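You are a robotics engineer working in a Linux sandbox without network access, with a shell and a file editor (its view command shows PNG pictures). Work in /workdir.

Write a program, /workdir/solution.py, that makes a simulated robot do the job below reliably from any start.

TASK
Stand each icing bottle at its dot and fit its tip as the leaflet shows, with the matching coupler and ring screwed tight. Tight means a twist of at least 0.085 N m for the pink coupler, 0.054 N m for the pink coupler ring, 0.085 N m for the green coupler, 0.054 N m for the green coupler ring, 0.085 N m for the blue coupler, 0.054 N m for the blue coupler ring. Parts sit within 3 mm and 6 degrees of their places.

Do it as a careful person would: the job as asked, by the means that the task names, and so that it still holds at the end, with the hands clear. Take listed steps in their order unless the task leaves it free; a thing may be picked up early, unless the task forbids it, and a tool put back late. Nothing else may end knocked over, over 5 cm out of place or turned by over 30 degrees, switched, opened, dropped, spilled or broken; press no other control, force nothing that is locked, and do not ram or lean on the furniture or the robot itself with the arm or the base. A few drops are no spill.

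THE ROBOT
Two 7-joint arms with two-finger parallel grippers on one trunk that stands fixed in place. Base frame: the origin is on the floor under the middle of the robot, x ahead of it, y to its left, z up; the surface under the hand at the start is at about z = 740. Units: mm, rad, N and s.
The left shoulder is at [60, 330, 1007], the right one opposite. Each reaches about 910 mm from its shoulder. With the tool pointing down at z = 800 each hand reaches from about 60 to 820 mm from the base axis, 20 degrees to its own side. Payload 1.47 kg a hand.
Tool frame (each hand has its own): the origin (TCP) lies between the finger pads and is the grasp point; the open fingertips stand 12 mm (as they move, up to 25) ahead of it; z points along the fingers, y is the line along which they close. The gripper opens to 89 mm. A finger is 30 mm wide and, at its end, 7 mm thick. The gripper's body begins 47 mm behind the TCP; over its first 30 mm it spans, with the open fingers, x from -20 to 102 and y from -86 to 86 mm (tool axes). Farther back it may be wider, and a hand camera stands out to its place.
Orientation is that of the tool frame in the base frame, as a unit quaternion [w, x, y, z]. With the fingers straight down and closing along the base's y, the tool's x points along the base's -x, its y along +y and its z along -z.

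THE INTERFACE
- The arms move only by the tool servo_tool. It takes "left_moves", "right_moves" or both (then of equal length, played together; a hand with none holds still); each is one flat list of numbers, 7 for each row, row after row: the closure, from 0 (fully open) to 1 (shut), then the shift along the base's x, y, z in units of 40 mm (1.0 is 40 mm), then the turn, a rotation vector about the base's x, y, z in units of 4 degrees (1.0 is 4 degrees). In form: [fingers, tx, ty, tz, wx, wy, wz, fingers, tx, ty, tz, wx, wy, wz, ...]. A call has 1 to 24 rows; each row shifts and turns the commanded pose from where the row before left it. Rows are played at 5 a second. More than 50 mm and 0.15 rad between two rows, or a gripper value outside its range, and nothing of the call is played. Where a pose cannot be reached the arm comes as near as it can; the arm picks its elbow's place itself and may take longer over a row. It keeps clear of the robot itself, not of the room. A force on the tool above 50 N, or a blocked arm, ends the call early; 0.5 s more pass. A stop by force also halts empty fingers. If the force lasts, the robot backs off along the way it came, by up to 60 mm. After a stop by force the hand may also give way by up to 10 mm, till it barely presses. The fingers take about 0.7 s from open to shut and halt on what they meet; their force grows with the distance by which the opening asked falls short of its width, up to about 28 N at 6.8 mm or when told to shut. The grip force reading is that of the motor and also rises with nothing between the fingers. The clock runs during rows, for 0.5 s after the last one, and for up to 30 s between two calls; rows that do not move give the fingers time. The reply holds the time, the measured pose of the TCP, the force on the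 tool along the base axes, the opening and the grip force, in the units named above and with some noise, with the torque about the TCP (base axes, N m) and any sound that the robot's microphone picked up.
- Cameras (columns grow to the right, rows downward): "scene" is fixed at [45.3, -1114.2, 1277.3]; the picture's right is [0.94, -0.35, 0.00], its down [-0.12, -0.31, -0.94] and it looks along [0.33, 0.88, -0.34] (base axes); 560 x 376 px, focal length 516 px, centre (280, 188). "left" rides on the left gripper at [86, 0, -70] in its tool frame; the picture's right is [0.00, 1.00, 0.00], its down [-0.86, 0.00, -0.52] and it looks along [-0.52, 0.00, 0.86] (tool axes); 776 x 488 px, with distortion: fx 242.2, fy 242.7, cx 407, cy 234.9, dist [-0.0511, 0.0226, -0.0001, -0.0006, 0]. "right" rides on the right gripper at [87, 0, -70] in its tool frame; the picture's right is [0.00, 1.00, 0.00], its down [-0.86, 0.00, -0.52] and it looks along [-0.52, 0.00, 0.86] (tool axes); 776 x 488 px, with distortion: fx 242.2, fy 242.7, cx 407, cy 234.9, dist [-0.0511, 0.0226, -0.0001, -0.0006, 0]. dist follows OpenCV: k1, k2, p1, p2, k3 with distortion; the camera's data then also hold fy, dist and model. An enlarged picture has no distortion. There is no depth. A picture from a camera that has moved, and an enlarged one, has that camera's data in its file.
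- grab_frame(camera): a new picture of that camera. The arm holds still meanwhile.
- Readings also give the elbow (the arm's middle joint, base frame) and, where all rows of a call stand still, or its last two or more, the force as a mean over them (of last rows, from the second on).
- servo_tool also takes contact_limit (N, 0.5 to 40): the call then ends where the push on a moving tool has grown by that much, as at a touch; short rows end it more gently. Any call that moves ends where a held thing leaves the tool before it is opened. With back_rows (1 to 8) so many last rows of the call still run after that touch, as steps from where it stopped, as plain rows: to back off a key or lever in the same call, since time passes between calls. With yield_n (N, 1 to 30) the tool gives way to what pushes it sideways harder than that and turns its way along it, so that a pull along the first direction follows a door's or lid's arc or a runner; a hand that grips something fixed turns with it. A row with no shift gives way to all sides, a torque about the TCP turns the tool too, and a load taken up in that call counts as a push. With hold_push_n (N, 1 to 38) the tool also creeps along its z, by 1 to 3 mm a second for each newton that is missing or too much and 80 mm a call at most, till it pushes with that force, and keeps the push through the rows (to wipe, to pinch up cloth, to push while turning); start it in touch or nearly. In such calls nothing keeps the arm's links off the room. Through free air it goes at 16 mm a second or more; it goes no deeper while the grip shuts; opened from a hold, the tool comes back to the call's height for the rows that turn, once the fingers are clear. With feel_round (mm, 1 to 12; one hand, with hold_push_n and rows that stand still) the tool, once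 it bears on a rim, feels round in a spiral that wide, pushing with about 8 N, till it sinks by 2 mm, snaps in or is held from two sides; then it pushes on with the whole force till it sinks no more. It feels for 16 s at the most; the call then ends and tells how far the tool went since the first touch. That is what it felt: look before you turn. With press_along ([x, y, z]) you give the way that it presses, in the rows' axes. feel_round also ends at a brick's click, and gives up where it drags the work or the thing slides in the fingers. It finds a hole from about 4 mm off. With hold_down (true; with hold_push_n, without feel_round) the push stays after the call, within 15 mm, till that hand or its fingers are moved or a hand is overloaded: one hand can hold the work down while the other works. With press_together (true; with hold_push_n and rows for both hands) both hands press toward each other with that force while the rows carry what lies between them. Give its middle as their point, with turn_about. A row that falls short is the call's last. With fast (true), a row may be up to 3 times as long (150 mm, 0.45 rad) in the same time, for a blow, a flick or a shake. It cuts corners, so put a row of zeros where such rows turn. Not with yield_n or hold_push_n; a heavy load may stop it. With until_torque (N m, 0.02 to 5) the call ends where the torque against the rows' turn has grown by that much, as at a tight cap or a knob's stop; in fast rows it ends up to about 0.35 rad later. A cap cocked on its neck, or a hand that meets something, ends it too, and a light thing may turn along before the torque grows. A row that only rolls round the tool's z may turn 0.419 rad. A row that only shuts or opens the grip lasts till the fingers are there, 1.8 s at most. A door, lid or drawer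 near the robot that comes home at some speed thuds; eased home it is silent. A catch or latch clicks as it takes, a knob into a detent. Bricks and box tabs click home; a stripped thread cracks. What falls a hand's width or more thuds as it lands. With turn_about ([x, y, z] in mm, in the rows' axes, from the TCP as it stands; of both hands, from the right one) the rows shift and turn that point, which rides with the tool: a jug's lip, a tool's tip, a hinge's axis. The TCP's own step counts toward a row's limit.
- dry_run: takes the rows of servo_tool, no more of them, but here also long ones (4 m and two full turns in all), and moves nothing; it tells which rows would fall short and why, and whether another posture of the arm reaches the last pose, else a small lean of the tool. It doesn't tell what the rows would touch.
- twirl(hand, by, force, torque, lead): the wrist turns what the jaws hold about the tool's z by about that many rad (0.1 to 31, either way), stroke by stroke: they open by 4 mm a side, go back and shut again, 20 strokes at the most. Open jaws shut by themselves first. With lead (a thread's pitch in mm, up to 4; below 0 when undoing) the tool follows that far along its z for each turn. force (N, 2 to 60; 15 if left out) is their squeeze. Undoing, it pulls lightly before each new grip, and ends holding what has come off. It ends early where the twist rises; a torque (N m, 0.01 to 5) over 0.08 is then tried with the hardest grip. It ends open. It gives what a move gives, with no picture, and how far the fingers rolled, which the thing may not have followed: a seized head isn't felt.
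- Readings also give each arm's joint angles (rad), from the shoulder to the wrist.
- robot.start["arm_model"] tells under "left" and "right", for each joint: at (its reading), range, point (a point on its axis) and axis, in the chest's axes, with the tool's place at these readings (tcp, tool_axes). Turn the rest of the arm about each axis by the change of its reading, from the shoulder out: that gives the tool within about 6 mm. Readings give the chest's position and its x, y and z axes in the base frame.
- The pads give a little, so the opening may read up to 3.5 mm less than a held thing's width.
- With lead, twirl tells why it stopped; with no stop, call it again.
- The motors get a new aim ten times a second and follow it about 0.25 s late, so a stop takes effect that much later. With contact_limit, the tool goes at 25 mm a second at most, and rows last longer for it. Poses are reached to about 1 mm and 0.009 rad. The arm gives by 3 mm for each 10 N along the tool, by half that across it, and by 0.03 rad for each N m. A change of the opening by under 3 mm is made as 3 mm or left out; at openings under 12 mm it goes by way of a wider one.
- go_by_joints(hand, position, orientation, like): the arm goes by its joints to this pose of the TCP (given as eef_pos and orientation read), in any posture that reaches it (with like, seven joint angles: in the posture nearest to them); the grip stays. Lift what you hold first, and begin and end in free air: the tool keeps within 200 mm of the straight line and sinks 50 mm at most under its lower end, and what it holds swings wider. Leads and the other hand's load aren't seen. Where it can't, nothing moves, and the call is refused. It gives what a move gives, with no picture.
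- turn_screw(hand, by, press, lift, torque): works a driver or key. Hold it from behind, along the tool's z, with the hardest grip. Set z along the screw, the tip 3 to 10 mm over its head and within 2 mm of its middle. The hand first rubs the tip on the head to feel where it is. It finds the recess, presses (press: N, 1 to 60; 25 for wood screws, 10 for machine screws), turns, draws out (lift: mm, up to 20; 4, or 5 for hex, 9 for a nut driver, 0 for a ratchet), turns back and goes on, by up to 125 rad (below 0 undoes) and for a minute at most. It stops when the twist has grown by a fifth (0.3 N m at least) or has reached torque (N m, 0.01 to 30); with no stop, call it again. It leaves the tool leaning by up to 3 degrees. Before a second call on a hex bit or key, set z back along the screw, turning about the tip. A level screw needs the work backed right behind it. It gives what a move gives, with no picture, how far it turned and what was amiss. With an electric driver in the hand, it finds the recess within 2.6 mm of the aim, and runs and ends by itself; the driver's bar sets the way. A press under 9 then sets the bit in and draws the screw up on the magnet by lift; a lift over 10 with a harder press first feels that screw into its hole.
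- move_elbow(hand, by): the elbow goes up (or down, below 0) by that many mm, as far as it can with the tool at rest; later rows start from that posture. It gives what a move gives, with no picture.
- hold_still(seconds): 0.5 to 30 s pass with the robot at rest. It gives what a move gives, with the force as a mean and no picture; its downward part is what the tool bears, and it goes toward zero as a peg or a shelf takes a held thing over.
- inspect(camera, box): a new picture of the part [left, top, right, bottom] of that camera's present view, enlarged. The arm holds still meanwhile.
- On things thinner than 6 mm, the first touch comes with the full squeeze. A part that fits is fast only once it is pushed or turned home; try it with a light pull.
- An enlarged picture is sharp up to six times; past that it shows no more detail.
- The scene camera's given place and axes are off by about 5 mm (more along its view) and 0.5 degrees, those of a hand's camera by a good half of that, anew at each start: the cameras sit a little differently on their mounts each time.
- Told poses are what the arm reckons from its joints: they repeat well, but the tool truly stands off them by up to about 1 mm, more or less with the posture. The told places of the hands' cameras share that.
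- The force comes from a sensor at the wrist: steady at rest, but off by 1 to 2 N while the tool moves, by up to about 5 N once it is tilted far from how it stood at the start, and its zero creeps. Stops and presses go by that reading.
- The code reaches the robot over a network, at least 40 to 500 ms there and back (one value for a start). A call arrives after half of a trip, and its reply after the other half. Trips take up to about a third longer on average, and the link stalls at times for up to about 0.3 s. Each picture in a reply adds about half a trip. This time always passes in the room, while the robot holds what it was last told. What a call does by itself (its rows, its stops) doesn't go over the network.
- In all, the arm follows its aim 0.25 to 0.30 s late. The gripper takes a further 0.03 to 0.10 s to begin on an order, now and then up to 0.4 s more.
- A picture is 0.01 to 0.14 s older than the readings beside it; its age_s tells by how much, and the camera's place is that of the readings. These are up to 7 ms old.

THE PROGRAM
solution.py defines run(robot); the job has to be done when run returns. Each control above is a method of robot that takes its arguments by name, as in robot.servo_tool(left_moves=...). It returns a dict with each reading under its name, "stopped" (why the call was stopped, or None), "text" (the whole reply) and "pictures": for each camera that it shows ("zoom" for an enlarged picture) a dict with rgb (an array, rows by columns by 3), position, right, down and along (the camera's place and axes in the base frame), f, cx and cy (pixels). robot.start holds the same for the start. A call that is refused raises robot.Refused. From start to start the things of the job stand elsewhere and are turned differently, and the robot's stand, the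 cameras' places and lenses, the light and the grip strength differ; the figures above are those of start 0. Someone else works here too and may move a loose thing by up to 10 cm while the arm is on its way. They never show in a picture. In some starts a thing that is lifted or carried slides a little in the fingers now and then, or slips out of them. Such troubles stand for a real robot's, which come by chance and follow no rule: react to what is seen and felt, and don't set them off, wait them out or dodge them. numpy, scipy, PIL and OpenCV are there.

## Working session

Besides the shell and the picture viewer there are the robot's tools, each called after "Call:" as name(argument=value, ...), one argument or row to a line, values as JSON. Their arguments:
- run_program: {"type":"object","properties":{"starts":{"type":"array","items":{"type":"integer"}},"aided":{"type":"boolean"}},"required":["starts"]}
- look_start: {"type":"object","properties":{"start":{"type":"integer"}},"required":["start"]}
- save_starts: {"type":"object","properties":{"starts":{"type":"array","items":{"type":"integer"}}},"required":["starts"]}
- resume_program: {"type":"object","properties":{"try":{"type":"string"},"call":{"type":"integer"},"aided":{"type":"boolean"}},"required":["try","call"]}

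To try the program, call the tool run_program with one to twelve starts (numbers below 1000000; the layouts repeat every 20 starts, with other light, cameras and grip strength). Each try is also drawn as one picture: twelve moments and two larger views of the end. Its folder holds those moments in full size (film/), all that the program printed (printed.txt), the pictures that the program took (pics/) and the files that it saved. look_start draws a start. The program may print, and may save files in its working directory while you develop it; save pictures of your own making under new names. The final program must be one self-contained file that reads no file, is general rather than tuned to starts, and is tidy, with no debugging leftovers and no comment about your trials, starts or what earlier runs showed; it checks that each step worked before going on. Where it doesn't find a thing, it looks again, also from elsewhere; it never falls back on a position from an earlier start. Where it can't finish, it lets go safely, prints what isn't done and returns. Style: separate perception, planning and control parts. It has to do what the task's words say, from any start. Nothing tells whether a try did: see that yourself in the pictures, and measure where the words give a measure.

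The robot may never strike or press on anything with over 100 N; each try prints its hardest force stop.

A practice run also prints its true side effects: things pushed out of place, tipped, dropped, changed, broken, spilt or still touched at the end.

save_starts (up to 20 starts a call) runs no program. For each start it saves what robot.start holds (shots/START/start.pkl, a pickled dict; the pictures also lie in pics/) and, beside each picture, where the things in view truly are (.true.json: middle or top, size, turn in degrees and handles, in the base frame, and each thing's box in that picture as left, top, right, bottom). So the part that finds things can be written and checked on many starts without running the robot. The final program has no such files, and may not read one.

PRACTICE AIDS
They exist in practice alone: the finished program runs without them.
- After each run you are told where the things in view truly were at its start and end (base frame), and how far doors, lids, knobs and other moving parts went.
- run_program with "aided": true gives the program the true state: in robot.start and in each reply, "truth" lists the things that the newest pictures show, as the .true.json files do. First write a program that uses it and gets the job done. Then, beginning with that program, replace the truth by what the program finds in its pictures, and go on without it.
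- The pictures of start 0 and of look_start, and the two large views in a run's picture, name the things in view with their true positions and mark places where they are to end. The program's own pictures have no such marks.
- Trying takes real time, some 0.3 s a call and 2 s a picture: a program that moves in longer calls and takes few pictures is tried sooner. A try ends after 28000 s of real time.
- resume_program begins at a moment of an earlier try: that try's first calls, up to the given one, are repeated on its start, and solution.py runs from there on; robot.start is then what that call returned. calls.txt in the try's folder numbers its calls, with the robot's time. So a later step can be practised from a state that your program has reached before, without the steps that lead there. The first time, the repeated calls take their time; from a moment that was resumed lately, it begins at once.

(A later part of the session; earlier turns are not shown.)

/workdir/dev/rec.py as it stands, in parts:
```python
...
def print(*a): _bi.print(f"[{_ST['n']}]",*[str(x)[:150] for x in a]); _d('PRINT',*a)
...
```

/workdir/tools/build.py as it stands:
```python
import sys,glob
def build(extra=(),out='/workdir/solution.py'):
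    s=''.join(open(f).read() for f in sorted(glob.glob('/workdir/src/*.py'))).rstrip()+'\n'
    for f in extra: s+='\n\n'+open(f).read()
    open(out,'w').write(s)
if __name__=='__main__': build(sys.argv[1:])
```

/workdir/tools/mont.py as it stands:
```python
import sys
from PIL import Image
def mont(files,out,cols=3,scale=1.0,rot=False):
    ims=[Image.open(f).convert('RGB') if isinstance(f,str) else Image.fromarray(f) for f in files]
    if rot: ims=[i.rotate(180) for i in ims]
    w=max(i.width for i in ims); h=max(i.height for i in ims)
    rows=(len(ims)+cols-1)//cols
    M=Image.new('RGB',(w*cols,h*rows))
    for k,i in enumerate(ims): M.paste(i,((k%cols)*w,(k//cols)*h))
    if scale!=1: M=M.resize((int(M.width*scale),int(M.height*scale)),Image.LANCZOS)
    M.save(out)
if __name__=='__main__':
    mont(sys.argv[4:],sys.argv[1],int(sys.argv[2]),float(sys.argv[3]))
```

```bash
cd /workdir && cat src/32_fit.py src/34_search.py
```

```text
@dataclass
class Match:
    """A body laid over pictures, with the shares of its edges and of its paint that they bear out."""
    pose: Pose
    edges: float = 0.0
    paint: float = 0.0
    seen: float = 0.0

    @property
    def score(self):
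        return self.edges + self.paint

    @property
    def painted(self):
        return self.paint > 0.65 and self.seen > 0.5


def edge_probes(view, body, pose, others):
    """The body's visible edge points with their normals and lengths in the picture."""
    middles, spans = body.edges(pose.inward(view.pose.origin))
    middles, spans = pose.outward(middles), spans @ pose.axes.T
    shown = view.shows(middles, [(body, pose), *others])
    middles, spans = middles[shown], spans[shown]
    along = view.project(middles + spans / 2) - view.project(middles - spans / 2)
    lengths = np.linalg.norm(along, axis=1) + 1e-9
    return middles, along[:, ::-1] * [1, -1] / lengths[:, None], lengths


def edge_strength(tensors, normals):
    x, y = normals[..., 0], normals[..., 1]
    return tensors[..., 0] * x * x + 2 * tensors[..., 1] * x * y + tensors[..., 2] * y * y


def blur_for(pixels):
    return 0.8 * 2 ** int(np.clip(round(math.log2(pixels / 0.8)), 0, 3))


def best_shift(views, body, pose, shifts, coarseness, others):
    """Try the body at each shift from the pose and return the best match."""
    edges, paint, length, area, seen = np.zeros(len(shifts)), np.zeros(len(shifts)), 1e-9, 1e-9, 0.0
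    for view in views:
        points, paints = body.faces(pose.inward(view.pose.origin), pose.axes[2])
        points = pose.outward(points)
        shown = view.shows(points, [(body, pose), *others])
        if shown.mean() < 0.15:
            continue
        scale = view.pixels_per_mm(pose.origin)
        for name in set(paints[shown]):
            paint += scale * view.sample(view.paint(name), points[shown & (paints == name)] + shifts[:, None]).sum(1)
        area += scale * shown.sum()
        seen += shown.mean()
        points, normals, lengths = edge_probes(view, body, pose, others)
        if len(points):
            tensors = view.sample(view.contrast(blur_for(coarseness * scale)), points + shifts[:, None])
            edges += edge_strength(tensors, normals) @ lengths
            length += lengths.sum()
    best = int(np.argmax(edges / length + paint / area))
    return Match(pose.shifted(shifts[best]), edges[best] / length, paint[best] / area, seen)


def sweep(views, body, poses, axes, reach, others=()):
    """The best match among the poses, each shifted by up to `reach` along the given axes."""
    step = max(reach) / (6 if np.count_nonzero(reach) > 1 else 14)
    spans = [np.arange(-round(r / step), round(r / step) + 1) * step for r in reach]
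    shifts = np.array(list(itertools.product(*spans))) @ axes.T
    return max((best_shift(views, body, pose, shifts, 0.6 * step, others) for pose in poses), key=lambda m: m.score)


def edge_gaps(view, points, normals, reach):
    """How far (pixels, along the normals) the nearest clear edges lie from the points, and their strength."""
    blur = blur_for(reach / 4)
    steps = np.linspace(-reach - 2 * blur, reach + 2 * blur, 33)
    pixels = view.project(points)[:, None] + normals[:, None] * steps[:, None]
    tensors = cv2.remap(view.contrast(blur), pixels.astype(np.float32), None, cv2.INTER_CUBIC)
    strength = edge_strength(tensors, normals[:, None])
    before, here, after = strength[:, :-2], strength[:, 1:-1], strength[:, 2:]
    peaks = np.where((here > before) & (here >= after), here, 0) * np.exp(-(steps[1:-1] / (reach + blur)) ** 2)
    best = (np.arange(len(points)), np.argmax(peaks, axis=1))
    between = (after - before)[best] / np.maximum(2 * (2 * here - before - after)[best], 1e-6)
    return steps[1:-1][best[1]] + np.clip(between, -0.5, 0.5) * (steps[1] - steps[0]), peaks[best]


def refine(views, body, pose, frame, spread, others=(), reach=2.0):
    """Pull the body's edges onto those of the pictures.

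    The body moves along and about the axes of `frame`; `spread` says for each of these six
    motions how far it may be expected to go.
    """
    spread, motion, start = np.array(spread, float), np.zeros(6), pose
    for window in reach * np.array([1, 0.8, 0.6, 0.4, 0.3, 0.2]):
        normal, pull = np.eye(6), -motion
        for view in views:
            points, normals, lengths = edge_probes(view, body, pose, others)
            if len(points) < 5:
                continue
            scale = view.pixels_per_mm(pose.origin)
            tolerance = max(window * scale, 1.2)
            gaps, strength = edge_gaps(view, points, normals, tolerance)
            ways = np.concatenate([np.broadcast_to(frame.axes.T[:, None], (3, len(points), 3)),
                                   np.cross(frame.axes.T[:, None], points - frame.origin)])
            slopes = np.sum((view.project(points + ways * 1e-3) - view.project(points)) * normals, -1).T * 1e3 * spread
            weights = strength / (1 + (2 * gaps / tolerance) ** 2) * lengths / (6 * scale * (0.3 + 0.1 * scale) ** 2)
            normal += slopes.T @ (slopes * weights[:, None])
            pull = pull + slopes.T @ (gaps * weights)
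        motion = motion + np.linalg.solve(normal, pull)
        pose = frame @ Pose(motion[:3] * spread[:3], rotation(motion[3:] * spread[3:])) @ frame.inverse() @ start
    return best_shift(views, body, pose, np.zeros((1, 3)), 0.3, others)


TABLE_LOW, TABLE_HIGH = (130.0, -780.0), (1030.0, 780.0)


def paint_shares(views, paint, grid):
    """For each point of the grid, the share of the views of it that show the paint there."""
    total, weight = 0, 0.05
    for view in views:
        rays = view.pose.origin - grid
        steepness = np.maximum(rays[..., 2] / np.linalg.norm(rays, axis=2), 0) ** 2
        total = total + steepness * view.sample(view.paint(paint), grid)
        weight = weight + steepness * view.sample(view.clear(), grid)
    return total / weight


def peaks_of(response, floor):
    cells = np.argwhere((response == cv2.dilate(response, np.ones((9, 9)))) & (response > floor))
    return sorted(map(tuple, cells), key=lambda cell: -response[cell])


def sightings(views, paint, heights, size, centre, radius):
    """The places near `centre`, best first, where the views show a patch of this paint and size."""
    low, high = np.maximum(centre[:2] - radius - 40, TABLE_LOW), np.minimum(centre[:2] + radius + 40, TABLE_HIGH)
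    if np.any(high - low < 30):
        return []
    grids = [level_grid(low, high, 3.0, TABLE + height) for height in heights]
    share = np.mean([paint_shares(views, paint, grid) for grid in grids], axis=0)
    core, around = (cv2.GaussianBlur(share, (0, 0), size / 3.0 * k) for k in (0.7, 2.0))
    places = [grids[0][cell][:2] for cell in peaks_of(core - 0.8 * around, 0.01)]
    return [place for place in places if flat_distance(place, centre) < radius]


def part_sightings(views, part, centre, radius):
    heights = {"bottle": (15, 40), "coupler": (8, 20), "ring": (8,), "tip": (5, 15)}[part.step]
    return sightings(views, part.paint, (1,) if part.paint == "steel" else heights, part.solid.radius, centre, radius)


def find_stand(views):
    """The stand's body and pose, from three dots of different colours in a row; None if it is not seen."""
    dots = {colour: sightings(views, colour, [StandBody.TOP], 7, np.zeros(2), 1000)[:6] for colour in COLOURS}
    found = []
    for colours in itertools.permutations(COLOURS):
        for first, middle, last in itertools.product(*(dots[colour] for colour in colours)):
            in_row = flat_distance(first + last, 2 * middle) < 14
            if in_row and abs(flat_distance(first, last) - 2 * StandBody.PITCH) < 10:
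                body = StandBody(colours)
                row = Pose.upright([*(first + middle + last) / 3, TABLE], bearing(last - first))
                pose = row @ Pose([0, -StandBody.DOT_Y, 0])
                match = refine(views, body, pose, pose, [4, 4, 0, 0, 0, 0.04], reach=4)
                if match.edges > 0.35 and match.paint > 0.6:
                    found.append((match.score, body, match.pose))
    return max(found, key=lambda entry: entry[0])[1:] if found else None


def resting_matches(views, part, place, others, fallen):
    """The match for a part that stands near `place` and, if it may have `fallen`, one for each way it can lie."""
    views = sorted((view for view in views if view.shows(place[None] + UP * 10, ())[0]),
                   key=lambda view: np.linalg.norm(view.pose.origin - place))[:4]
    for lean in (0, *part.solid.lying) if fallen else (0,):
        yaws = np.radians(np.arange(0, 360, 15)) if 0 < lean < 3 else part.solid.spins(15)
        reach = 8 + part.solid.height / (8 if lean < 3 else 3.5)
        rough = sweep(views, part.solid, [part.resting(place, yaw, lean) for yaw in yaws], np.eye(3),
                      (reach, reach, 0), others)
        yield settle_match(views, part, rough.pose, others, reach / 5)


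def settle_match(views, part, pose, others, reach):
    """Refine the pose of a part that rests on a level surface."""
    turns = part.solid.period > 0 or 0.5 < pose.lean < 2.6
    pivot = Pose(pose.outward(UP * part.solid.height / 2))
    return refine(views, part.solid, pose, pivot, [4, 4, 0, 0, 0, 0.15 * turns], others, reach)


def spun(part, pose):
    """The pose, and for a tip with teeth also those that differ from it only by their position."""
    return [pose] if part.solid.square else [pose @ Pose.upright((0, 0, 0), spin) for spin in part.solid.spins(10)]


def match_near(view, part, pose, others, reach):
    """The match for a resting part that is expected within `reach` of the pose."""
    rough = sweep([view], part.solid, spun(part, pose), np.eye(3), (reach, reach, 0), others)
    return settle_match([view], part, rough.pose, others, max(reach / 5, 1.2))


def match_any_way_up(view, part, scene):
    """The match, in a close view, for a part that may have fallen.

    A ring, and the coloured length of a lying bottle, look much the same end for end.
    """
    others, places = scene.things(without=part), [part.middle, *part_sightings([view], part, part.middle, 45)[:1]]
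    poses = [match.pose for place in places
             for match in resting_matches([view], part, scene.surface_at(place), others, fallen=True)]
    over = Pose(UP * min(part.solid.height, BOTTLE_FILL), rotation([math.pi, 0, 0]))
    poses += [pose @ over for pose in poses if part.step == "ring" or (part.step == "bottle" and 1 < pose.lean < 2)]
    matches = [match_near(view, part, pose, others, 3) for pose in poses]
    return max(matches, key=lambda match: (match.seen > 0.3, match.edges + 0.15 * match.paint))


def level_frame(view, origin):
    """A frame with z up and y along the line on which the fingers close."""
    return Pose.upright(origin, bearing(view.hand.axes[:, 1]) - math.pi / 2)


def match_gripped(view, part, pose, others):
    """The match for a resting part on which the fingers have closed, bringing it to their middle."""
    across = view.hand.axes[:, 1]
    frame = level_frame(view, pose.outward(UP * part.grip))
    pose = pose.shifted(across * ((view.hand.origin - frame.origin) @ across))
    rough = sweep([view], part.solid, spun(part, pose), frame.axes, (5, 0, 0), others)
    turns = part.solid.period > 0 or 0.5 < pose.lean < 2.6
    return refine([view], part.solid, rough.pose, frame, [3, 0.1, 0, 0, 0, 0.1 * turns], others, 1.2)


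def match_held(view, part, pose, others):
    """The match for a part that may have slid up or down, or swung, between the fingers."""
    pinch = level_frame(view, view.hand.outward([0, 0, fingertip_reach(part.kind.width) - 8]))
    stayed = refine([view], part.solid, pose, pinch, [0.2, 0.1, 0.2, 0, 0.005, 0], others, 1.2)
    slides = (0, 0, max(10, part.solid.height / 5))
    rough = sweep([view], part.solid, [pose], pinch.axes, slides, others)
    slid = refine([view], part.solid, rough.pose, pinch, [0.2, 0.1, 3, 0, 0.02, 0], others, 1.5)
    match = slid if slid.edges > stayed.edges + 0.1 else stayed
    if match.edges < 0.42:
        swings = [pinch @ Pose(axes=rotation([0, 0.05 * k, 0])) @ pinch.inverse() @ pose for k in range(-6, 7)]
        rough = sweep([view], part.solid, swings, pinch.axes, slides, others)
        swung = refine([view], part.solid, rough.pose, pinch, [0.5, 0.1, 3, 0, 0.05, 0], others, 1.5)
        match = swung if swung.edges > match.edges + 0.1 else match
    return match


def match_seated(view, part, seat, others):
    """The match for a part on its place in the stand, which may stand higher than its seat."""
    frame = level_frame(view, seat.origin)
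    rough = sweep([view], part.solid, spun(part, seat.shifted(UP * 4)), frame.axes, (0, 3, 8), others)
    return refine([view], part.solid, rough.pose, frame, [0.3, 1, 3, 0, 0, 0.1 * bool(part.solid.period)], others, 1.5)


def convincing(part, match):
    """Bare metal mirrors what is round it, so good edges make up for a lack of the paint."""
    beyond_doubt = match.edges > 0.38 if part.paint == "steel" else match.edges + match.paint / 1.5 > 0.5
    return match.seen > 0.3 and match.edges > 0.3 and (match.paint > 0.3 or beyond_doubt)


def find_part(views, part, scene, centre, radius, fallen=False, ruled_out=()):
    """What looks like the loose part within `radius` of `centre`, as matches with the best first.

    Of a part that may have `fallen`, and so may be askew, the paint alone will do.
    """
    others = scene.things(without=part)
    places = [place for place in part_sightings(views, part, centre, radius)
              if scene.on_table(place) and not scene.taken(place, part)
              and all(flat_distance(place, other) > 25 for other in ruled_out)]
    matches = [max(resting_matches(views, part, scene.surface_at(place), others, fallen), key=lambda m: m.score)
               for place in places[:6 if part.paint == "steel" else 3]]
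    matches = [match for match in matches if (convincing(part, match) or (fallen and match.painted))
               and not scene.taken(match.pose.outward(UP * part.solid.height / 2), part)]
    return sorted(matches, key=lambda match: -match.score)
```

```bash
cd /workdir && python -c "
import cv2,numpy as np
ims=[cv2.imread(f'runs/035_start602/pics/{n}_zoom.png') for n in ('057','088','128')]
print([i.shape for i in ims])
h=500
ims=[cv2.resize(i,(int(i.shape[1]*h/i.shape[0]),h)) for i in ims]
cv2.imwrite('view/a.png',np.hstack(ims))
"; ls runs/035_start602/pics | grep json | head -3; sed -n 1,226p src/30_views.py
```

```text
[(487, 776, 3), (487, 776, 3), (487, 776, 3)]
000_left.json
000_right.json
000_scene.json

# ======================================================================================
# Perception: pictures, camera calibration and the fitting of models to pictures
# ======================================================================================

WOOD_CHROMA = np.array([0.24, 0.44], np.float32)


def ramp(value, low, high):
    return np.clip((value - low) / (high - low), 0, 1)


PAINTS = {  # how much a pixel looks like each paint, from log(R/G), log(G/B) and brightness
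    "pink": lambda a, b, light: ramp(a, 0.3, 0.45) * ramp(a - b, 0.25, 0.5),
    "green": lambda a, b, light: ramp(-a, 0.0, 0.2) * ramp(b, 0.25, 0.45),
    "blue": lambda a, b, light: ramp(-a - b, 0.05, 0.3) * ramp(-b, -0.15, 0.0) * ramp(-a, -0.05, 0.05),
    "gold": lambda a, b, light: ramp(b, 0.66, 0.9) * ramp(a, 0.15, 0.28) * ramp(0.2 * b - a, -0.36, -0.28),
    "copper": lambda a, b, light: ramp(a - 0.2 * b, 0.29, 0.38) * ramp(b - a, -0.15, 0.0),
    "white": lambda a, b, light: ramp(-np.abs(b - 0.05), -0.3, -0.2) * ramp(-np.abs(a - 0.05), -0.25, -0.15),
    "wood": lambda a, b, light: ramp(-np.abs(a - 0.27), -0.25, -0.2) * ramp(b, 0.2, 0.26) * ramp(light, 3.6, 3.8),
}


def camera_pose(picture):
    u, _, vt = np.linalg.svd(np.column_stack([picture["right"], picture["down"], picture["along"]]))
    return Pose(picture["position"], u @ vt)


class Camera:
    """A hand camera: its told mount, the correction to that mount, and its colour cast."""

    def __init__(self, picture, hand):
        self.mount = hand.inverse() @ camera_pose(picture)
        self.correction = Pose()
        self.cast = np.zeros(2, np.float32)
        self.size = np.array(picture["rgb"].shape[1::-1])
        self.focal = np.array([picture["f"], picture["fy"]])
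        self.centre = np.array([picture["cx"], picture["cy"]]) - 0.5
        self.distortion = np.array(picture["dist"], float)
        self.matrix = np.array([[self.focal[0], 0, self.centre[0]], [0, self.focal[1], self.centre[1]], [0, 0, 1]])
        self.straighten = cv2.initUndistortRectifyMap(self.matrix, self.distortion, None, self.matrix,
                                                      tuple(self.size), cv2.CV_32FC1)

    def box_around(self, hand, points):
        """The part of the picture, taken from this pose of the hand, that holds the points."""
        local = (hand @ self.mount @ self.correction).inward(points)
        local[:, 2] = np.maximum(local[:, 2], 20)
        pixels = cv2.projectPoints(local, np.zeros(3), np.zeros(3), self.matrix, self.distortion)[0][:, 0]
        half = self.size / 2 * np.clip(np.max(np.ptp(pixels, axis=0) / self.size), 1 / 5, 0.98)
        middle = np.clip((pixels.min(0) + pixels.max(0)) / 2, half + 1, self.size - half - 1)
        return [int(v) for v in (*(middle - half), *(middle + half))]


class View:
    """One picture of a hand camera, as a pinhole picture with a known pose."""

    def __init__(self, picture, camera, tcp, width):
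        self.camera = camera
        self.hand = Pose(tcp, camera_pose(picture).axes @ camera.mount.axes.T)
        self.told = self.hand @ camera.mount
        self.focal = np.array([picture["f"], picture.get("fy", picture["f"])])
        self.centre = np.array([picture["cx"], picture["cy"]]) - 0.5
        self.rgb = picture["rgb"]
        if "dist" in picture:
            self.rgb = cv2.remap(self.rgb, *camera.straighten, cv2.INTER_CUBIC, borderMode=cv2.BORDER_REPLICATE)
        self.size = np.array(self.rgb.shape[1::-1])
        self._fingers = hand_boxes(width)[:10]
        self._cache = {}

    @property
    def pose(self):
        return self.told @ self.camera.correction

    def project(self, points):
        local = self.pose.inward(points)
        return local[..., :2] / np.maximum(local[..., 2:], 1e-3) * self.focal + self.centre

    def rays(self, pixels):
        flat = (pixels - self.centre) / self.focal
        return np.concatenate([flat, np.ones_like(flat[..., :1])], -1)

    def pixels_per_mm(self, point):
        return self.focal[0] / max(self.pose.inward(point)[2], 20)

    def sample(self, image, points):
        pixels = np.clip(self.project(points), -10, 5000).astype(np.float32)
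        return cv2.remap(image, pixels, None, cv2.INTER_LINEAR)

    def behind_hand(self, points):
        eye = self.hand.inward(self.pose.origin)
        rays = (self.hand.inward(points) - eye)[:, None, None]
        crossings = (self._fingers - eye) / np.where(np.abs(rays) < 1e-6, 1e-6, rays)
        enter, leave = crossings.min(2).max(2), crossings.max(2).min(2)
        return ((enter < np.minimum(leave, 1)) & (leave > 0)).any(1)

    def shows(self, points, things):
        """Which points are in the picture and hidden neither by the hand nor by the things."""
        pixels = self.project(points)
        shown = np.all((pixels > 3) & (pixels < self.size - 4), axis=1) & ~self.behind_hand(points)
        for body, pose in things:
            if shown.any():
                shown[shown] = ~body.hides(pose.inward(points[shown]), pose.inward(self.pose.origin))
        return shown

    def _cached(self, key, make):
        if key not in self._cache:
            self._cache[key] = make()
        return self._cache[key]

    def clear(self):
        """A mask of the pixels that the hand does not cover."""
        def make():
            pixels = np.stack(np.meshgrid(*(np.arange(3, n, 6.0) for n in self.size)), -1)
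            covered = self.behind_hand(self.pose.outward(self.rays(pixels).reshape(-1, 3) * 500))
            covered = cv2.dilate(covered.reshape(pixels.shape[:2]).astype(np.float32), np.ones((3, 3)))
            return 1 - cv2.resize(covered, tuple(self.size), interpolation=cv2.INTER_NEAREST)
        return self._cached("clear", make)

    def channels(self, blur):
        """Log(R/G), log(G/B) and log brightness, smoothed by `blur` pixels."""
        red, green, blue = cv2.split(np.log(cv2.GaussianBlur(self.rgb.astype(np.float32), (0, 0), blur) + 6))
        return red - green - self.camera.cast[0], green - blue - self.camera.cast[1], (red + green + blue) / 3

    def paint(self, name):
        """How much each pixel looks like the paint, from 0 to 1."""
        def make():
            return self._steel() if name == "steel" else PAINTS[name](*self.channels(0.8))
        return self._cached(name, lambda: make() * self.clear())

    def _steel(self):
        """Steel mirrors the table; only its level faces show, as narrow patches greyer than the wood."""
        scale = self.focal[0] / (self.pose.origin[2] - TABLE)
        a, b, _ = self.channels(max(0.7, 0.4 * scale))
        around = cv2.morphologyEx(b, cv2.MORPH_CLOSE, np.ones((2 * round(7 * scale) + 1,) * 2))
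        neutral = cv2.erode(ramp(-np.abs(a - 0.17), -0.3, -0.2), np.ones((5, 5)))
        return ramp(around - b, 0.06, 0.2) * ramp(around, 0.25, 0.35) * ramp(-around, -0.9, -0.75) * neutral

    def contrast(self, blur):
        """The products (xx, xy, yy) of the gradients, scaled so that any clear edge peaks near 1."""
        def make():
            tensor = 0
            for channel, weight in zip(self.channels(blur), (1.5, 1.0, 0.7)):
                dx, dy = (cv2.Scharr(channel, -1, *order, scale=weight * blur / 12.8) for order in ((1, 0), (0, 1)))
                tensor = tensor + cv2.merge([dx * dx, dx * dy, dy * dy])
            strongest = cv2.dilate(tensor[..., 0] + tensor[..., 2], np.ones((2 * round(blur * 1.2) + 1,) * 2))
            return tensor / (strongest + 0.08 ** 2)[..., None]
        return self._cached(blur, make)


def level_colours(camera, views):
    """Set the camera's colour cast so that the table top has its usual colour."""
    camera.cast = np.zeros(2, np.float32)
    chroma = []
    for view in views:
        a, b, light = (channel[::4, ::4] for channel in view.channels(1.0))
        wooden = (a > 0.05) & (a < 0.6) & (b > 0.24) & (b < 1) & (light > 4) & (view.clear()[::4, ::4] > 0)
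        chroma.append(np.column_stack([a[wooden], b[wooden]]))
    camera.cast = (np.median(np.concatenate(chroma), axis=0) - WOOD_CHROMA).astype(np.float32)


def level_grid(low, high, spacing, z):
    x, y = np.meshgrid(np.arange(low[0], high[0], spacing), np.arange(low[1], high[1], spacing), indexing="ij")
    return np.dstack([x, y, np.full(x.shape, z)])


def grain_matches(views, reach):
    """Patches of the table's grain found in two views: the views, both rays and a weight matrix."""
    middle = np.mean([view.pose.origin for view in views], axis=0)
    grid = level_grid(middle - 420, middle + 420, 1.0, TABLE)
    half, margin, tops = 22, 60, []
    for view in views:
        grain = view.sample(view.channels(0.6)[2], grid)
        steep = np.linalg.norm(grid - view.pose.origin, axis=2) < 1.7 * (view.pose.origin[2] - TABLE)
        usable = ((view.sample(view.paint("wood"), grid) > 0.3) & steep).astype(np.uint8)
        tops.append((cv2.GaussianBlur(grain, (0, 0), 1.0) - cv2.GaussianBlur(grain, (0, 0), 5),
                     cv2.erode(cv2.medianBlur(usable, 5), np.ones((57, 57)), borderValue=0)))
    matches = []
    for (i, (first, first_usable)), (j, (second, second_usable)) in itertools.combinations(enumerate(tops), 2):
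        cells = np.argwhere((first_usable & second_usable)[margin:-margin:30, margin:-margin:30]) * 30 + margin
        for x, y in cells:
            wide = half + reach
            scores = cv2.matchTemplate(second[x - wide:x + wide + 1, y - wide:y + wide + 1],
                                       first[x - half:x + half + 1, y - half:y + half + 1], cv2.TM_CCOEFF_NORMED)
            _, best, _, (v, u) = cv2.minMaxLoc(scores)
            if best < 0.6 or min(u, v) == 0 or max(u, v) == 2 * reach:
                continue
            s = scores[u - 1:u + 2, v - 1:v + 2].astype(float)
            twist = (s[2, 0] + s[0, 2] - s[2, 2] - s[0, 0]) / 4
            curve = np.array([[2 * s[1, 1] - s[0, 1] - s[2, 1], twist], [twist, 2 * s[1, 1] - s[1, 0] - s[1, 2]]])
            if np.linalg.eigvalsh(curve)[0] < 1e-3:
                continue
            shift = np.linalg.solve(curve, [(s[2, 1] - s[0, 1]) / 2, (s[1, 2] - s[1, 0]) / 2]) + [u - reach, v - reach]
            matches.append((i, j, views[i].rays(views[i].project(grid[x, y])),
                            views[j].rays(views[j].project(grid[x, y] + [*shift, 0])),
                            np.linalg.cholesky(curve / (1.02 - best)).T))
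    return matches


def calibrate(camera, views):
    """Correct the camera's mount so that all views agree on the grain of the table top."""
    told_axes = np.array([view.told.axes for view in views])
    told_origins = np.array([view.told.origin for view in views])
    scale = np.concatenate([[5] * 3, [0.01] * 3, np.tile([0.15] * 3 + [0.0006] * 3, len(views))])
    unknowns = np.zeros(len(scale))

    def misfit(values, first, second, first_rays, second_rays, weights):
        mount, play = (values * scale)[:6], (values * scale)[6:].reshape(-1, 6)
        axes = Rotation.from_rotvec(play[:, 3:]).as_matrix() @ told_axes @ rotation(mount[3:])
        origins = told_origins + told_axes @ mount[:3] + play[:, :3]

        def on_table(index, rays):
            rays = np.einsum("nij,nj->ni", axes[index], rays)
            return origins[index, :2] + rays[:, :2] * (TABLE - origins[index, 2:]) / rays[:, 2:]

        gaps = np.einsum("nij,nj->ni", weights, on_table(first, first_rays) - on_table(second, second_rays)) / 0.15
        return np.concatenate([0.5 * (np.sign(gaps) * np.sqrt(np.log1p(gaps ** 2))).ravel(), values])

    for reach in (16, 4):
        matches = grain_matches(views, reach)
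        if len(matches) < 20:
            return False
        columns = [np.array(column) for column in zip(*matches)]
        unknowns = least_squares(misfit, unknowns, args=columns, max_nfev=40).x
        camera.correction = Pose(unknowns[:3] * scale[:3], rotation(unknowns[3:6] * scale[3:6]))
    return True
```

View /workdir/view/a.png

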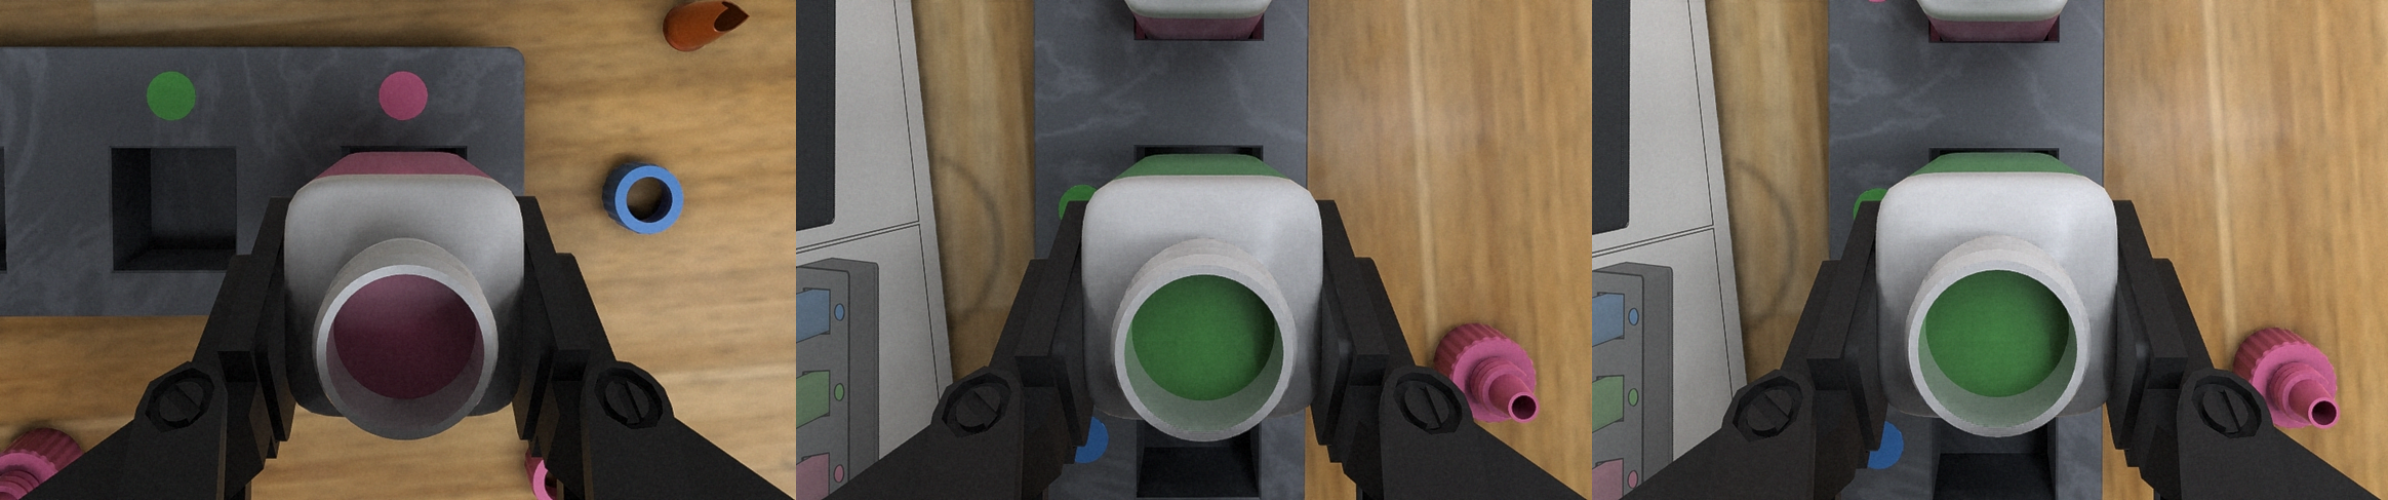

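```bash
cd /workdir && cat dev/rec.py && cat tools/dv.py && python tools/build.py dev/rec.py
```

```text
# ---- development recorder ----
import pickle as _pk, time as _tm, traceback as _tb, builtins as _bi
_LOG=[]; _EP=[]; _T={}; _ST=dict(n=0,t=0.0,pics=0); _DETAIL=open('detail.txt','w')
_TN={'gold':'gold star tip','copper':'copper leaf tip','steel':'steel round tip'}
def _tname(p): return {'bottle':f'{p.colour} icing bottle','coupler':f'{p.colour} coupler','ring':f'{p.colour} coupler ring','tip':_TN.get(p.paint)}[p.step]
def _d(*a): _bi.print(f"[{_ST['n']} {_ST['t']:.0f}s]",*a,file=_DETAIL,flush=True)
def print(*a): _bi.print(f"[{_ST['n']}]",*[str(x)[:150] for x in a]); _d('PRINT',*a)
np.set_printoptions(suppress=True,precision=1,linewidth=200)
class _Rec:
    def __init__(s,robot):
        s._r=robot; s.start=robot.start; s.Refused=robot.Refused
        for t in robot.start.get('truth') or []: _T[t['name']]=t
    def __getattr__(s,name):
        def call(**k):
            try: r=getattr(s._r,name)(**k)
            except s.Refused as e:
                _LOG.append((name,k,str(e))); _d('REFUSED',name,e); raise
            _ST['n']+=1; _ST['t']=r.get('time',_ST['t'])
            for t in r.get('truth') or []: _T[t['name']]=dict(t,call=_ST['n'])
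            e={a:b for a,b in r.items() if a!='pictures'}; e['pictures']={}
            for c,p in (r.get('pictures') or {}).items():
                p['index']=_ST['pics']; _ST['pics']+=1
                e['pictures'][c]={a:b for a,b in p.items() if a!='rgb'}
            _LOG.append((name,k,e))
            if r.get('stopped') and 'as much as was asked' not in r['stopped'] and name!='twirl': _d('STOP',name,r['stopped'])
            if name=='dry_run' and 'every row is in reach' not in r['text']: _d('DRY',r['text'][:300].replace('\n',' '))
            if name=='twirl': h=k['hand']; _d('twirl',k['by'],r['fingers rolled'],r.get('strokes'),r['stopped'],r[h+'_eef_pos'],r[h+'_wrist_force'],r[h+'_torque'])
            if k.get('contact_limit') and r.get('stopped'):
                h='left' if 'left_moves' in k else 'right'; _d('touch',r[h+'_eef_pos'],r[h+'_wrist_force'])
            if name=='go_by_joints': h=k['hand']; _d('tuck',h,np.array(r[h+'_elbow']),np.round(r[h+'_joint angles'],1),np.round(k['like'],1))
            extra=[l for l in r['text'].split('\n') if 'sound' in l or 'heard' in l]
            if extra: _d('SOUND',extra)
            return r
        return call
_vi=View.__init__
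def _vinit(s,picture,camera,tcp,width): _vi(s,picture,camera,tcp,width); s.index=picture.get('index'); s.width=width
View.__init__=_vinit
def _pp(p): return (p.origin,p.axes)
def _watch(name):
    f=globals()[name]
    def g(view,part,pose,others,*a):
        m=f(view,part,pose,others,*a); t=_T.get(_tname(part)); err=''
        if t and t.get('call')==_ST['n']:
            mid=m.pose.outward(UP*part.solid.height/2); err=f"err {view.hand.axes.T@(mid-t['centre'])} tilt {t['tilt']}"
        else: t=None
        if view.focal[0]>250:
            _d(name,part.name,f'pic {view.index} e{m.edges:.2f} p{m.paint:.2f} s{m.seen:.2f} moved',view.hand.axes.T@(m.pose.origin-pose.origin),np.degrees(view.hand.axes.T@rotation_vector(m.pose.axes@pose.axes.T)),err)
        names={id(p.solid):(p.step,p.colour) for p in _ST['job'].scene.parts}
        _EP.append(dict(f=name,pic=view.index,width=view.width,side=_ST['job'].arm.side,part=(part.step,part.colour),pose=_pp(pose),others=[(names.get(id(b)),_pp(p)) for b,p in others],args=a,result=_pp(m.pose),score=(m.edges,m.paint,m.seen),truth=t,call=_ST['n']))
        return m
    globals()[name]=g
for _n in ('match_near','match_held','match_seated','match_gripped'): _watch(_n)
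def _trace(name,show):
    f=getattr(Job,name)
    def g(s,*a,**k):
        _ST['job']=s; t0=_tm.process_time(); r=f(s,*a,**k); _d(name,show(s,r,*a),f'cpu {_tm.process_time()-t0:.1f}'); return r
    setattr(Job,name,g)
def _st(s): return f'{s.point} h{math.degrees(s.heading):.0f} t{math.degrees(s.tilt):.0f}'
_trace('choose',lambda s,r,p:f'{p.name} {r.grasp.side} {_st(r.grasp.stance)} o{r.grasp.opening:.0f} true={r.grasp.true} -> {_st(r.setting)} home={bool(r.berth)} c{r.cost:.1f}')
_trace('check_stand',lambda s,r:' '.join(p.name for p in s.scene.stack_tops()))
_trace('survey',lambda s,r,a:f'wall {s.scene.wall} '+' '.join(f"{p.name}:"+('MISSING' if p.pose is None else (f"{flat_distance(p.middle,_T[_tname(p)]['centre']):.0f}" if _tname(p) in _T else 'ok')) for p in s.scene.parts))
_trace('search',lambda s,r,p:f"{p.name} {p.middle} lean {math.degrees(p.pose.lean):.0f} truth {[(_T.get(_tname(p)) or {}).get(k) for k in ('centre','tilt')]}")
_trace('advance',lambda s,r,p:f'{p.name} done={p.done}')
_run=run
def run(robot):
    try: _run(_Rec(robot))
    except Exception:
        _bi.print(_tb.format_exc()[-900:]); _d(_tb.format_exc())
    j=_ST.get('job'); _bi.print(f"calls {_ST['n']} time {_ST['t']:.0f}")
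    cams={s:(_pp(a.camera.correction),a.camera.cast) for s,a in j.arms.items()}
    start={a:b for a,b in robot.start.items() if a!='pictures'}; start['pictures']={c:dict(p) for c,p in robot.start['pictures'].items()}
    _pk.dump(dict(start=start,log=_LOG,episodes=_EP,cams=cams,colours=list(j.scene.stand.places) if j.scene.stand else None),open('log.pkl','wb'))
_uw=Arm.unwind
def _unwind(s):
    a=s.angles; _uw(s); _d('UNWIND',s.side,a,'->',s.angles)
Arm.unwind=_unwind
_dg=Job.drag
def _drag(s,p,plan): _d('DRAG',p.name,p.askew,len(p.misses)); _dg(s,p,plan)
Job.drag=_drag
import sys,pickle,glob,time,re
sys.path[:0]=['/workdir/tools','/workdir/dev']
from build import build
build(out='/workdir/dev/sol.py')
from sol import *
from mont import mont
np.set_printoptions(suppress=True,precision=2,linewidth=170)
def tool_pose(r,side):
    w,x,y,z=r[side+'_orientation']; return Pose(r[side+'_eef_pos'],Rotation.from_quat([x,y,z,w]).as_matrix())
def overlay(view,things,boxes=False,gain=1.3,others=()):
    im=np.ascontiguousarray(np.clip(view.rgb*gain,0,255).astype('u1'))
    for body,pose in things:
        p,n,l=edge_probes(view,body,pose,others)
        for q,nn,ll in zip(view.project(p),n,l):
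            t=np.array([nn[1],-nn[0]])*ll*.25
            cv2.line(im,tuple(((q-t)*16).astype(int)),tuple(((q+t)*16).astype(int)),(255,255,0),1,cv2.LINE_AA,4)
    if boxes:
        c=view.clear(); im[cv2.morphologyEx(c,cv2.MORPH_GRADIENT,np.ones((2,2)))>0]=(0,255,255)
    return im
TN={'gold':'gold star tip','copper':'copper leaf tip','steel':'steel round tip'}
def tname(kind,colour):
    return {'bottle':f'{colour} icing bottle','coupler':f'{colour} coupler','ring':f'{colour} coupler ring','tip':TN[LEAFLET_TIPS[colour]]}[kind]
SOL={(k,c):globals()[k+'_solid'](LEAFLET_TIPS[c] if k=='tip' else c) for k in LEAFLET_STEPS for c in COLOURS}
def tpose(t): return Pose.upright([*t['centre'][:2],t['foot_top_z'][0]],math.radians(t['yaw']))
def survey_logs(): return sorted(glob.glob('/workdir/runs/01[1-4]_start3*/log.pkl'),key=lambda f:f.split('start')[1])
def load_survey(f,cal=True):
    S,L=pickle.load(open(f,'rb')); T={}
    for t in S['truth']: T[t['name']]=t
    for e in L:
        for t in e['reply']['truth']: T[t['name']]=t
    cams={s:Camera(S['pictures'][s],tool_pose(S,s)) for s in ('left','right')}
    V={s:[View(e['pic'],cams[s],e['reply'][s+'_eef_pos'],88.9) for e in L if e['side']==s] for s in cams}
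    import os; cf=f.replace('log.pkl','cal2.pkl')
    for s in cams: level_colours(cams[s],V[s])
    if cal:
        if os.path.exists(cf):
            for s,(o,a) in pickle.load(open(cf,'rb')).items(): cams[s].correction=Pose(o,a)
        else:
            for s in cams: assert calibrate(cams[s],V[s])
            pickle.dump({s:(c.correction.origin,c.correction.axes) for s,c in cams.items()},open(cf,'wb'))
    return S,cams,V,T
class Run:
    def __init__(s,d):
        import os
        s.d=d; L=pickle.load(open(d+'/log.pkl','rb')); s.__dict__.update(L); S=s.start
        s.cam={h:Camera(S['pictures'][h],tool_pose(S,h)) for h in ('left','right')}
        for h,(c,cast) in s.cams.items(): s.cam[h].correction=Pose(*c); s.cam[h].cast=cast
        files=sorted((f for f in glob.glob(d+'/pics/*.png')),key=lambda f:int(os.path.basename(f).split('_')[0]))
        s.files=files; s.pics={}; last=S; n=0
        for name,k,e in s.log:
            if isinstance(e,str): continue
            n+=1
            if 'left_eef_pos' in e: last=e
            for c,p in e['pictures'].items(): s.pics[p['index']]=(k['camera'],p,last,n,e.get('truth'))
        s.files=files[len(files)-len(s.pics):]
        s.stand=StandBody(s.colours) if s.colours else None
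    def recalibrate(s):
        for h,c in s.cam.items():
            c.correction=Pose(); calibrate(c,[s.view(i) for i in range(12) if s.pics[i][0]==h])
    def view(s,i):
        h,p,r,n,t=s.pics[i]; p=dict(p,rgb=cv2.imread(s.files[i])[...,::-1].copy())
        return View(p,s.cam[h],r[h+'_eef_pos'],r[h+'_width'])
    def truth(s,i): return {t['name']:t for t in s.pics[i][4] or []}
    def episode(s,e):
        part=Part(*e['part']); others=[(SOL[k] if k else s.stand,Pose(*p)) for k,p in e['others']]
        return s.view(e['pic']),part,Pose(*e['pose']),others
def scene_of(R,e):
    sc=Scene(); sc.stand=R.stand
    for k,p in e['others']:
        if k is None: sc.stand_pose=Pose(*p)
        else: next(q for q in sc.parts if (q.step,q.colour)==k).pose=Pose(*p)
    return sc,next(q for q in sc.parts if (q.step,q.colour)==e['part'])
```

Call:
run_program(
  starts=[602],
  aided=true,
)

```text
start 602: the program ran to its end; ended at 1531 s after 772 calls; force stops 0; side effects: none; picture: runs/036_start602/film.png
truly, at the start (base frame, mm): icing bottle stand middle [658.0, -124.0, 758.0], turned 86.0 degrees; pink icing bottle middle [820.0, 121.0, 787.0], turned -137.0 degrees; gold star tip middle [604.0, -521.0, 757.0], turned 136.0 degrees; green icing bottle middle [783.0, 218.0, 787.0], turned 26.0 degrees; copper leaf tip middle [705.0, -338.0, 757.0], turned -114.0 degrees; blue icing bottle middle [704.0, 97.0, 787.0], turned 33.0 degrees; steel round tip middle [646.0, -465.0, 757.0], turned -16.0 degrees; pink coupler middle [533.0, -40.0, 757.0], turned -149.0 degrees; pink coupler ring middle [516.0, -268.0, 746.0], turned 119.0 degrees; green coupler middle [452.0, 80.0, 757.0], turned 84.0 degrees; green coupler ring middle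 [583.0, -426.0, 746.0], turned -105.0 degrees; blue coupler middle [618.0, 104.0, 757.0], turned 159.0 degrees; blue coupler ring middle [633.0, -310.0, 746.0], turned 174.0 degrees
truly, at the end (base frame, mm): icing bottle stand middle [658.0, -124.0, 758.0], turned 86.0 degrees; pink icing bottle middle [642.0, -208.0, 793.0], turned -94.0 degrees; gold star tip middle [642.0, -209.0, 870.0], turned 135.0 degrees; green icing bottle middle [648.0, -123.0, 793.0], turned -97.0 degrees; copper leaf tip middle [648.0, -123.0, 870.0], turned -126.0 degrees; blue icing bottle middle [655.0, -39.0, 793.0], turned -6.0 degrees; steel round tip middle [655.0, -39.0, 870.0], turned 5.0 degrees; pink coupler middle [642.0, -208.0, 846.0], turned -153.0 degrees; pink coupler ring middle [642.0, -208.0, 852.0], turned 125.0 degrees; green coupler middle [648.0, -123.0, 846.0], turned 84.0 degrees; green coupler ring middle [648.0, -123.0, 852.0], turned -77.0 degrees; blue coupler middle [655.0, -39.0, 846.0], turned 161.0 degrees; blue coupler ring middle [655.0, -39.0, 852.0], turned -179.0 degrees; icing bottle leaflet middle [859.0, -221.0, 873.0], turned -89.0 degrees
[66] green bottle: the stand is not in its place
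[100] green bottle: the stand is not in its place
[131] green bottle: stopped in row 5 (left hand): the held thing left the tool; the commanded pose is now the measured one
[158] green bottle: stopped in row 9 (left hand): the held thing left the tool; the commanded pose is now the measured one
[187] green bottle: the stand is not in its place
[217] green bottle: the stand is not in its place
[248] green bottle: the stand is not in its place
[280] green bottle: the stand is not in its place
[310] green bottle: the stand is not in its place
[343] green bottle: the stand is not in its place
[372] green bottle: the stand is not in its place
[404] green bottle: the stand is not in its place
[436] green bottle: the stand is not in its place
[468] green bottle: the stand is not in its place
[772] All three bottles are fitted.
calls 772 time 1531
```

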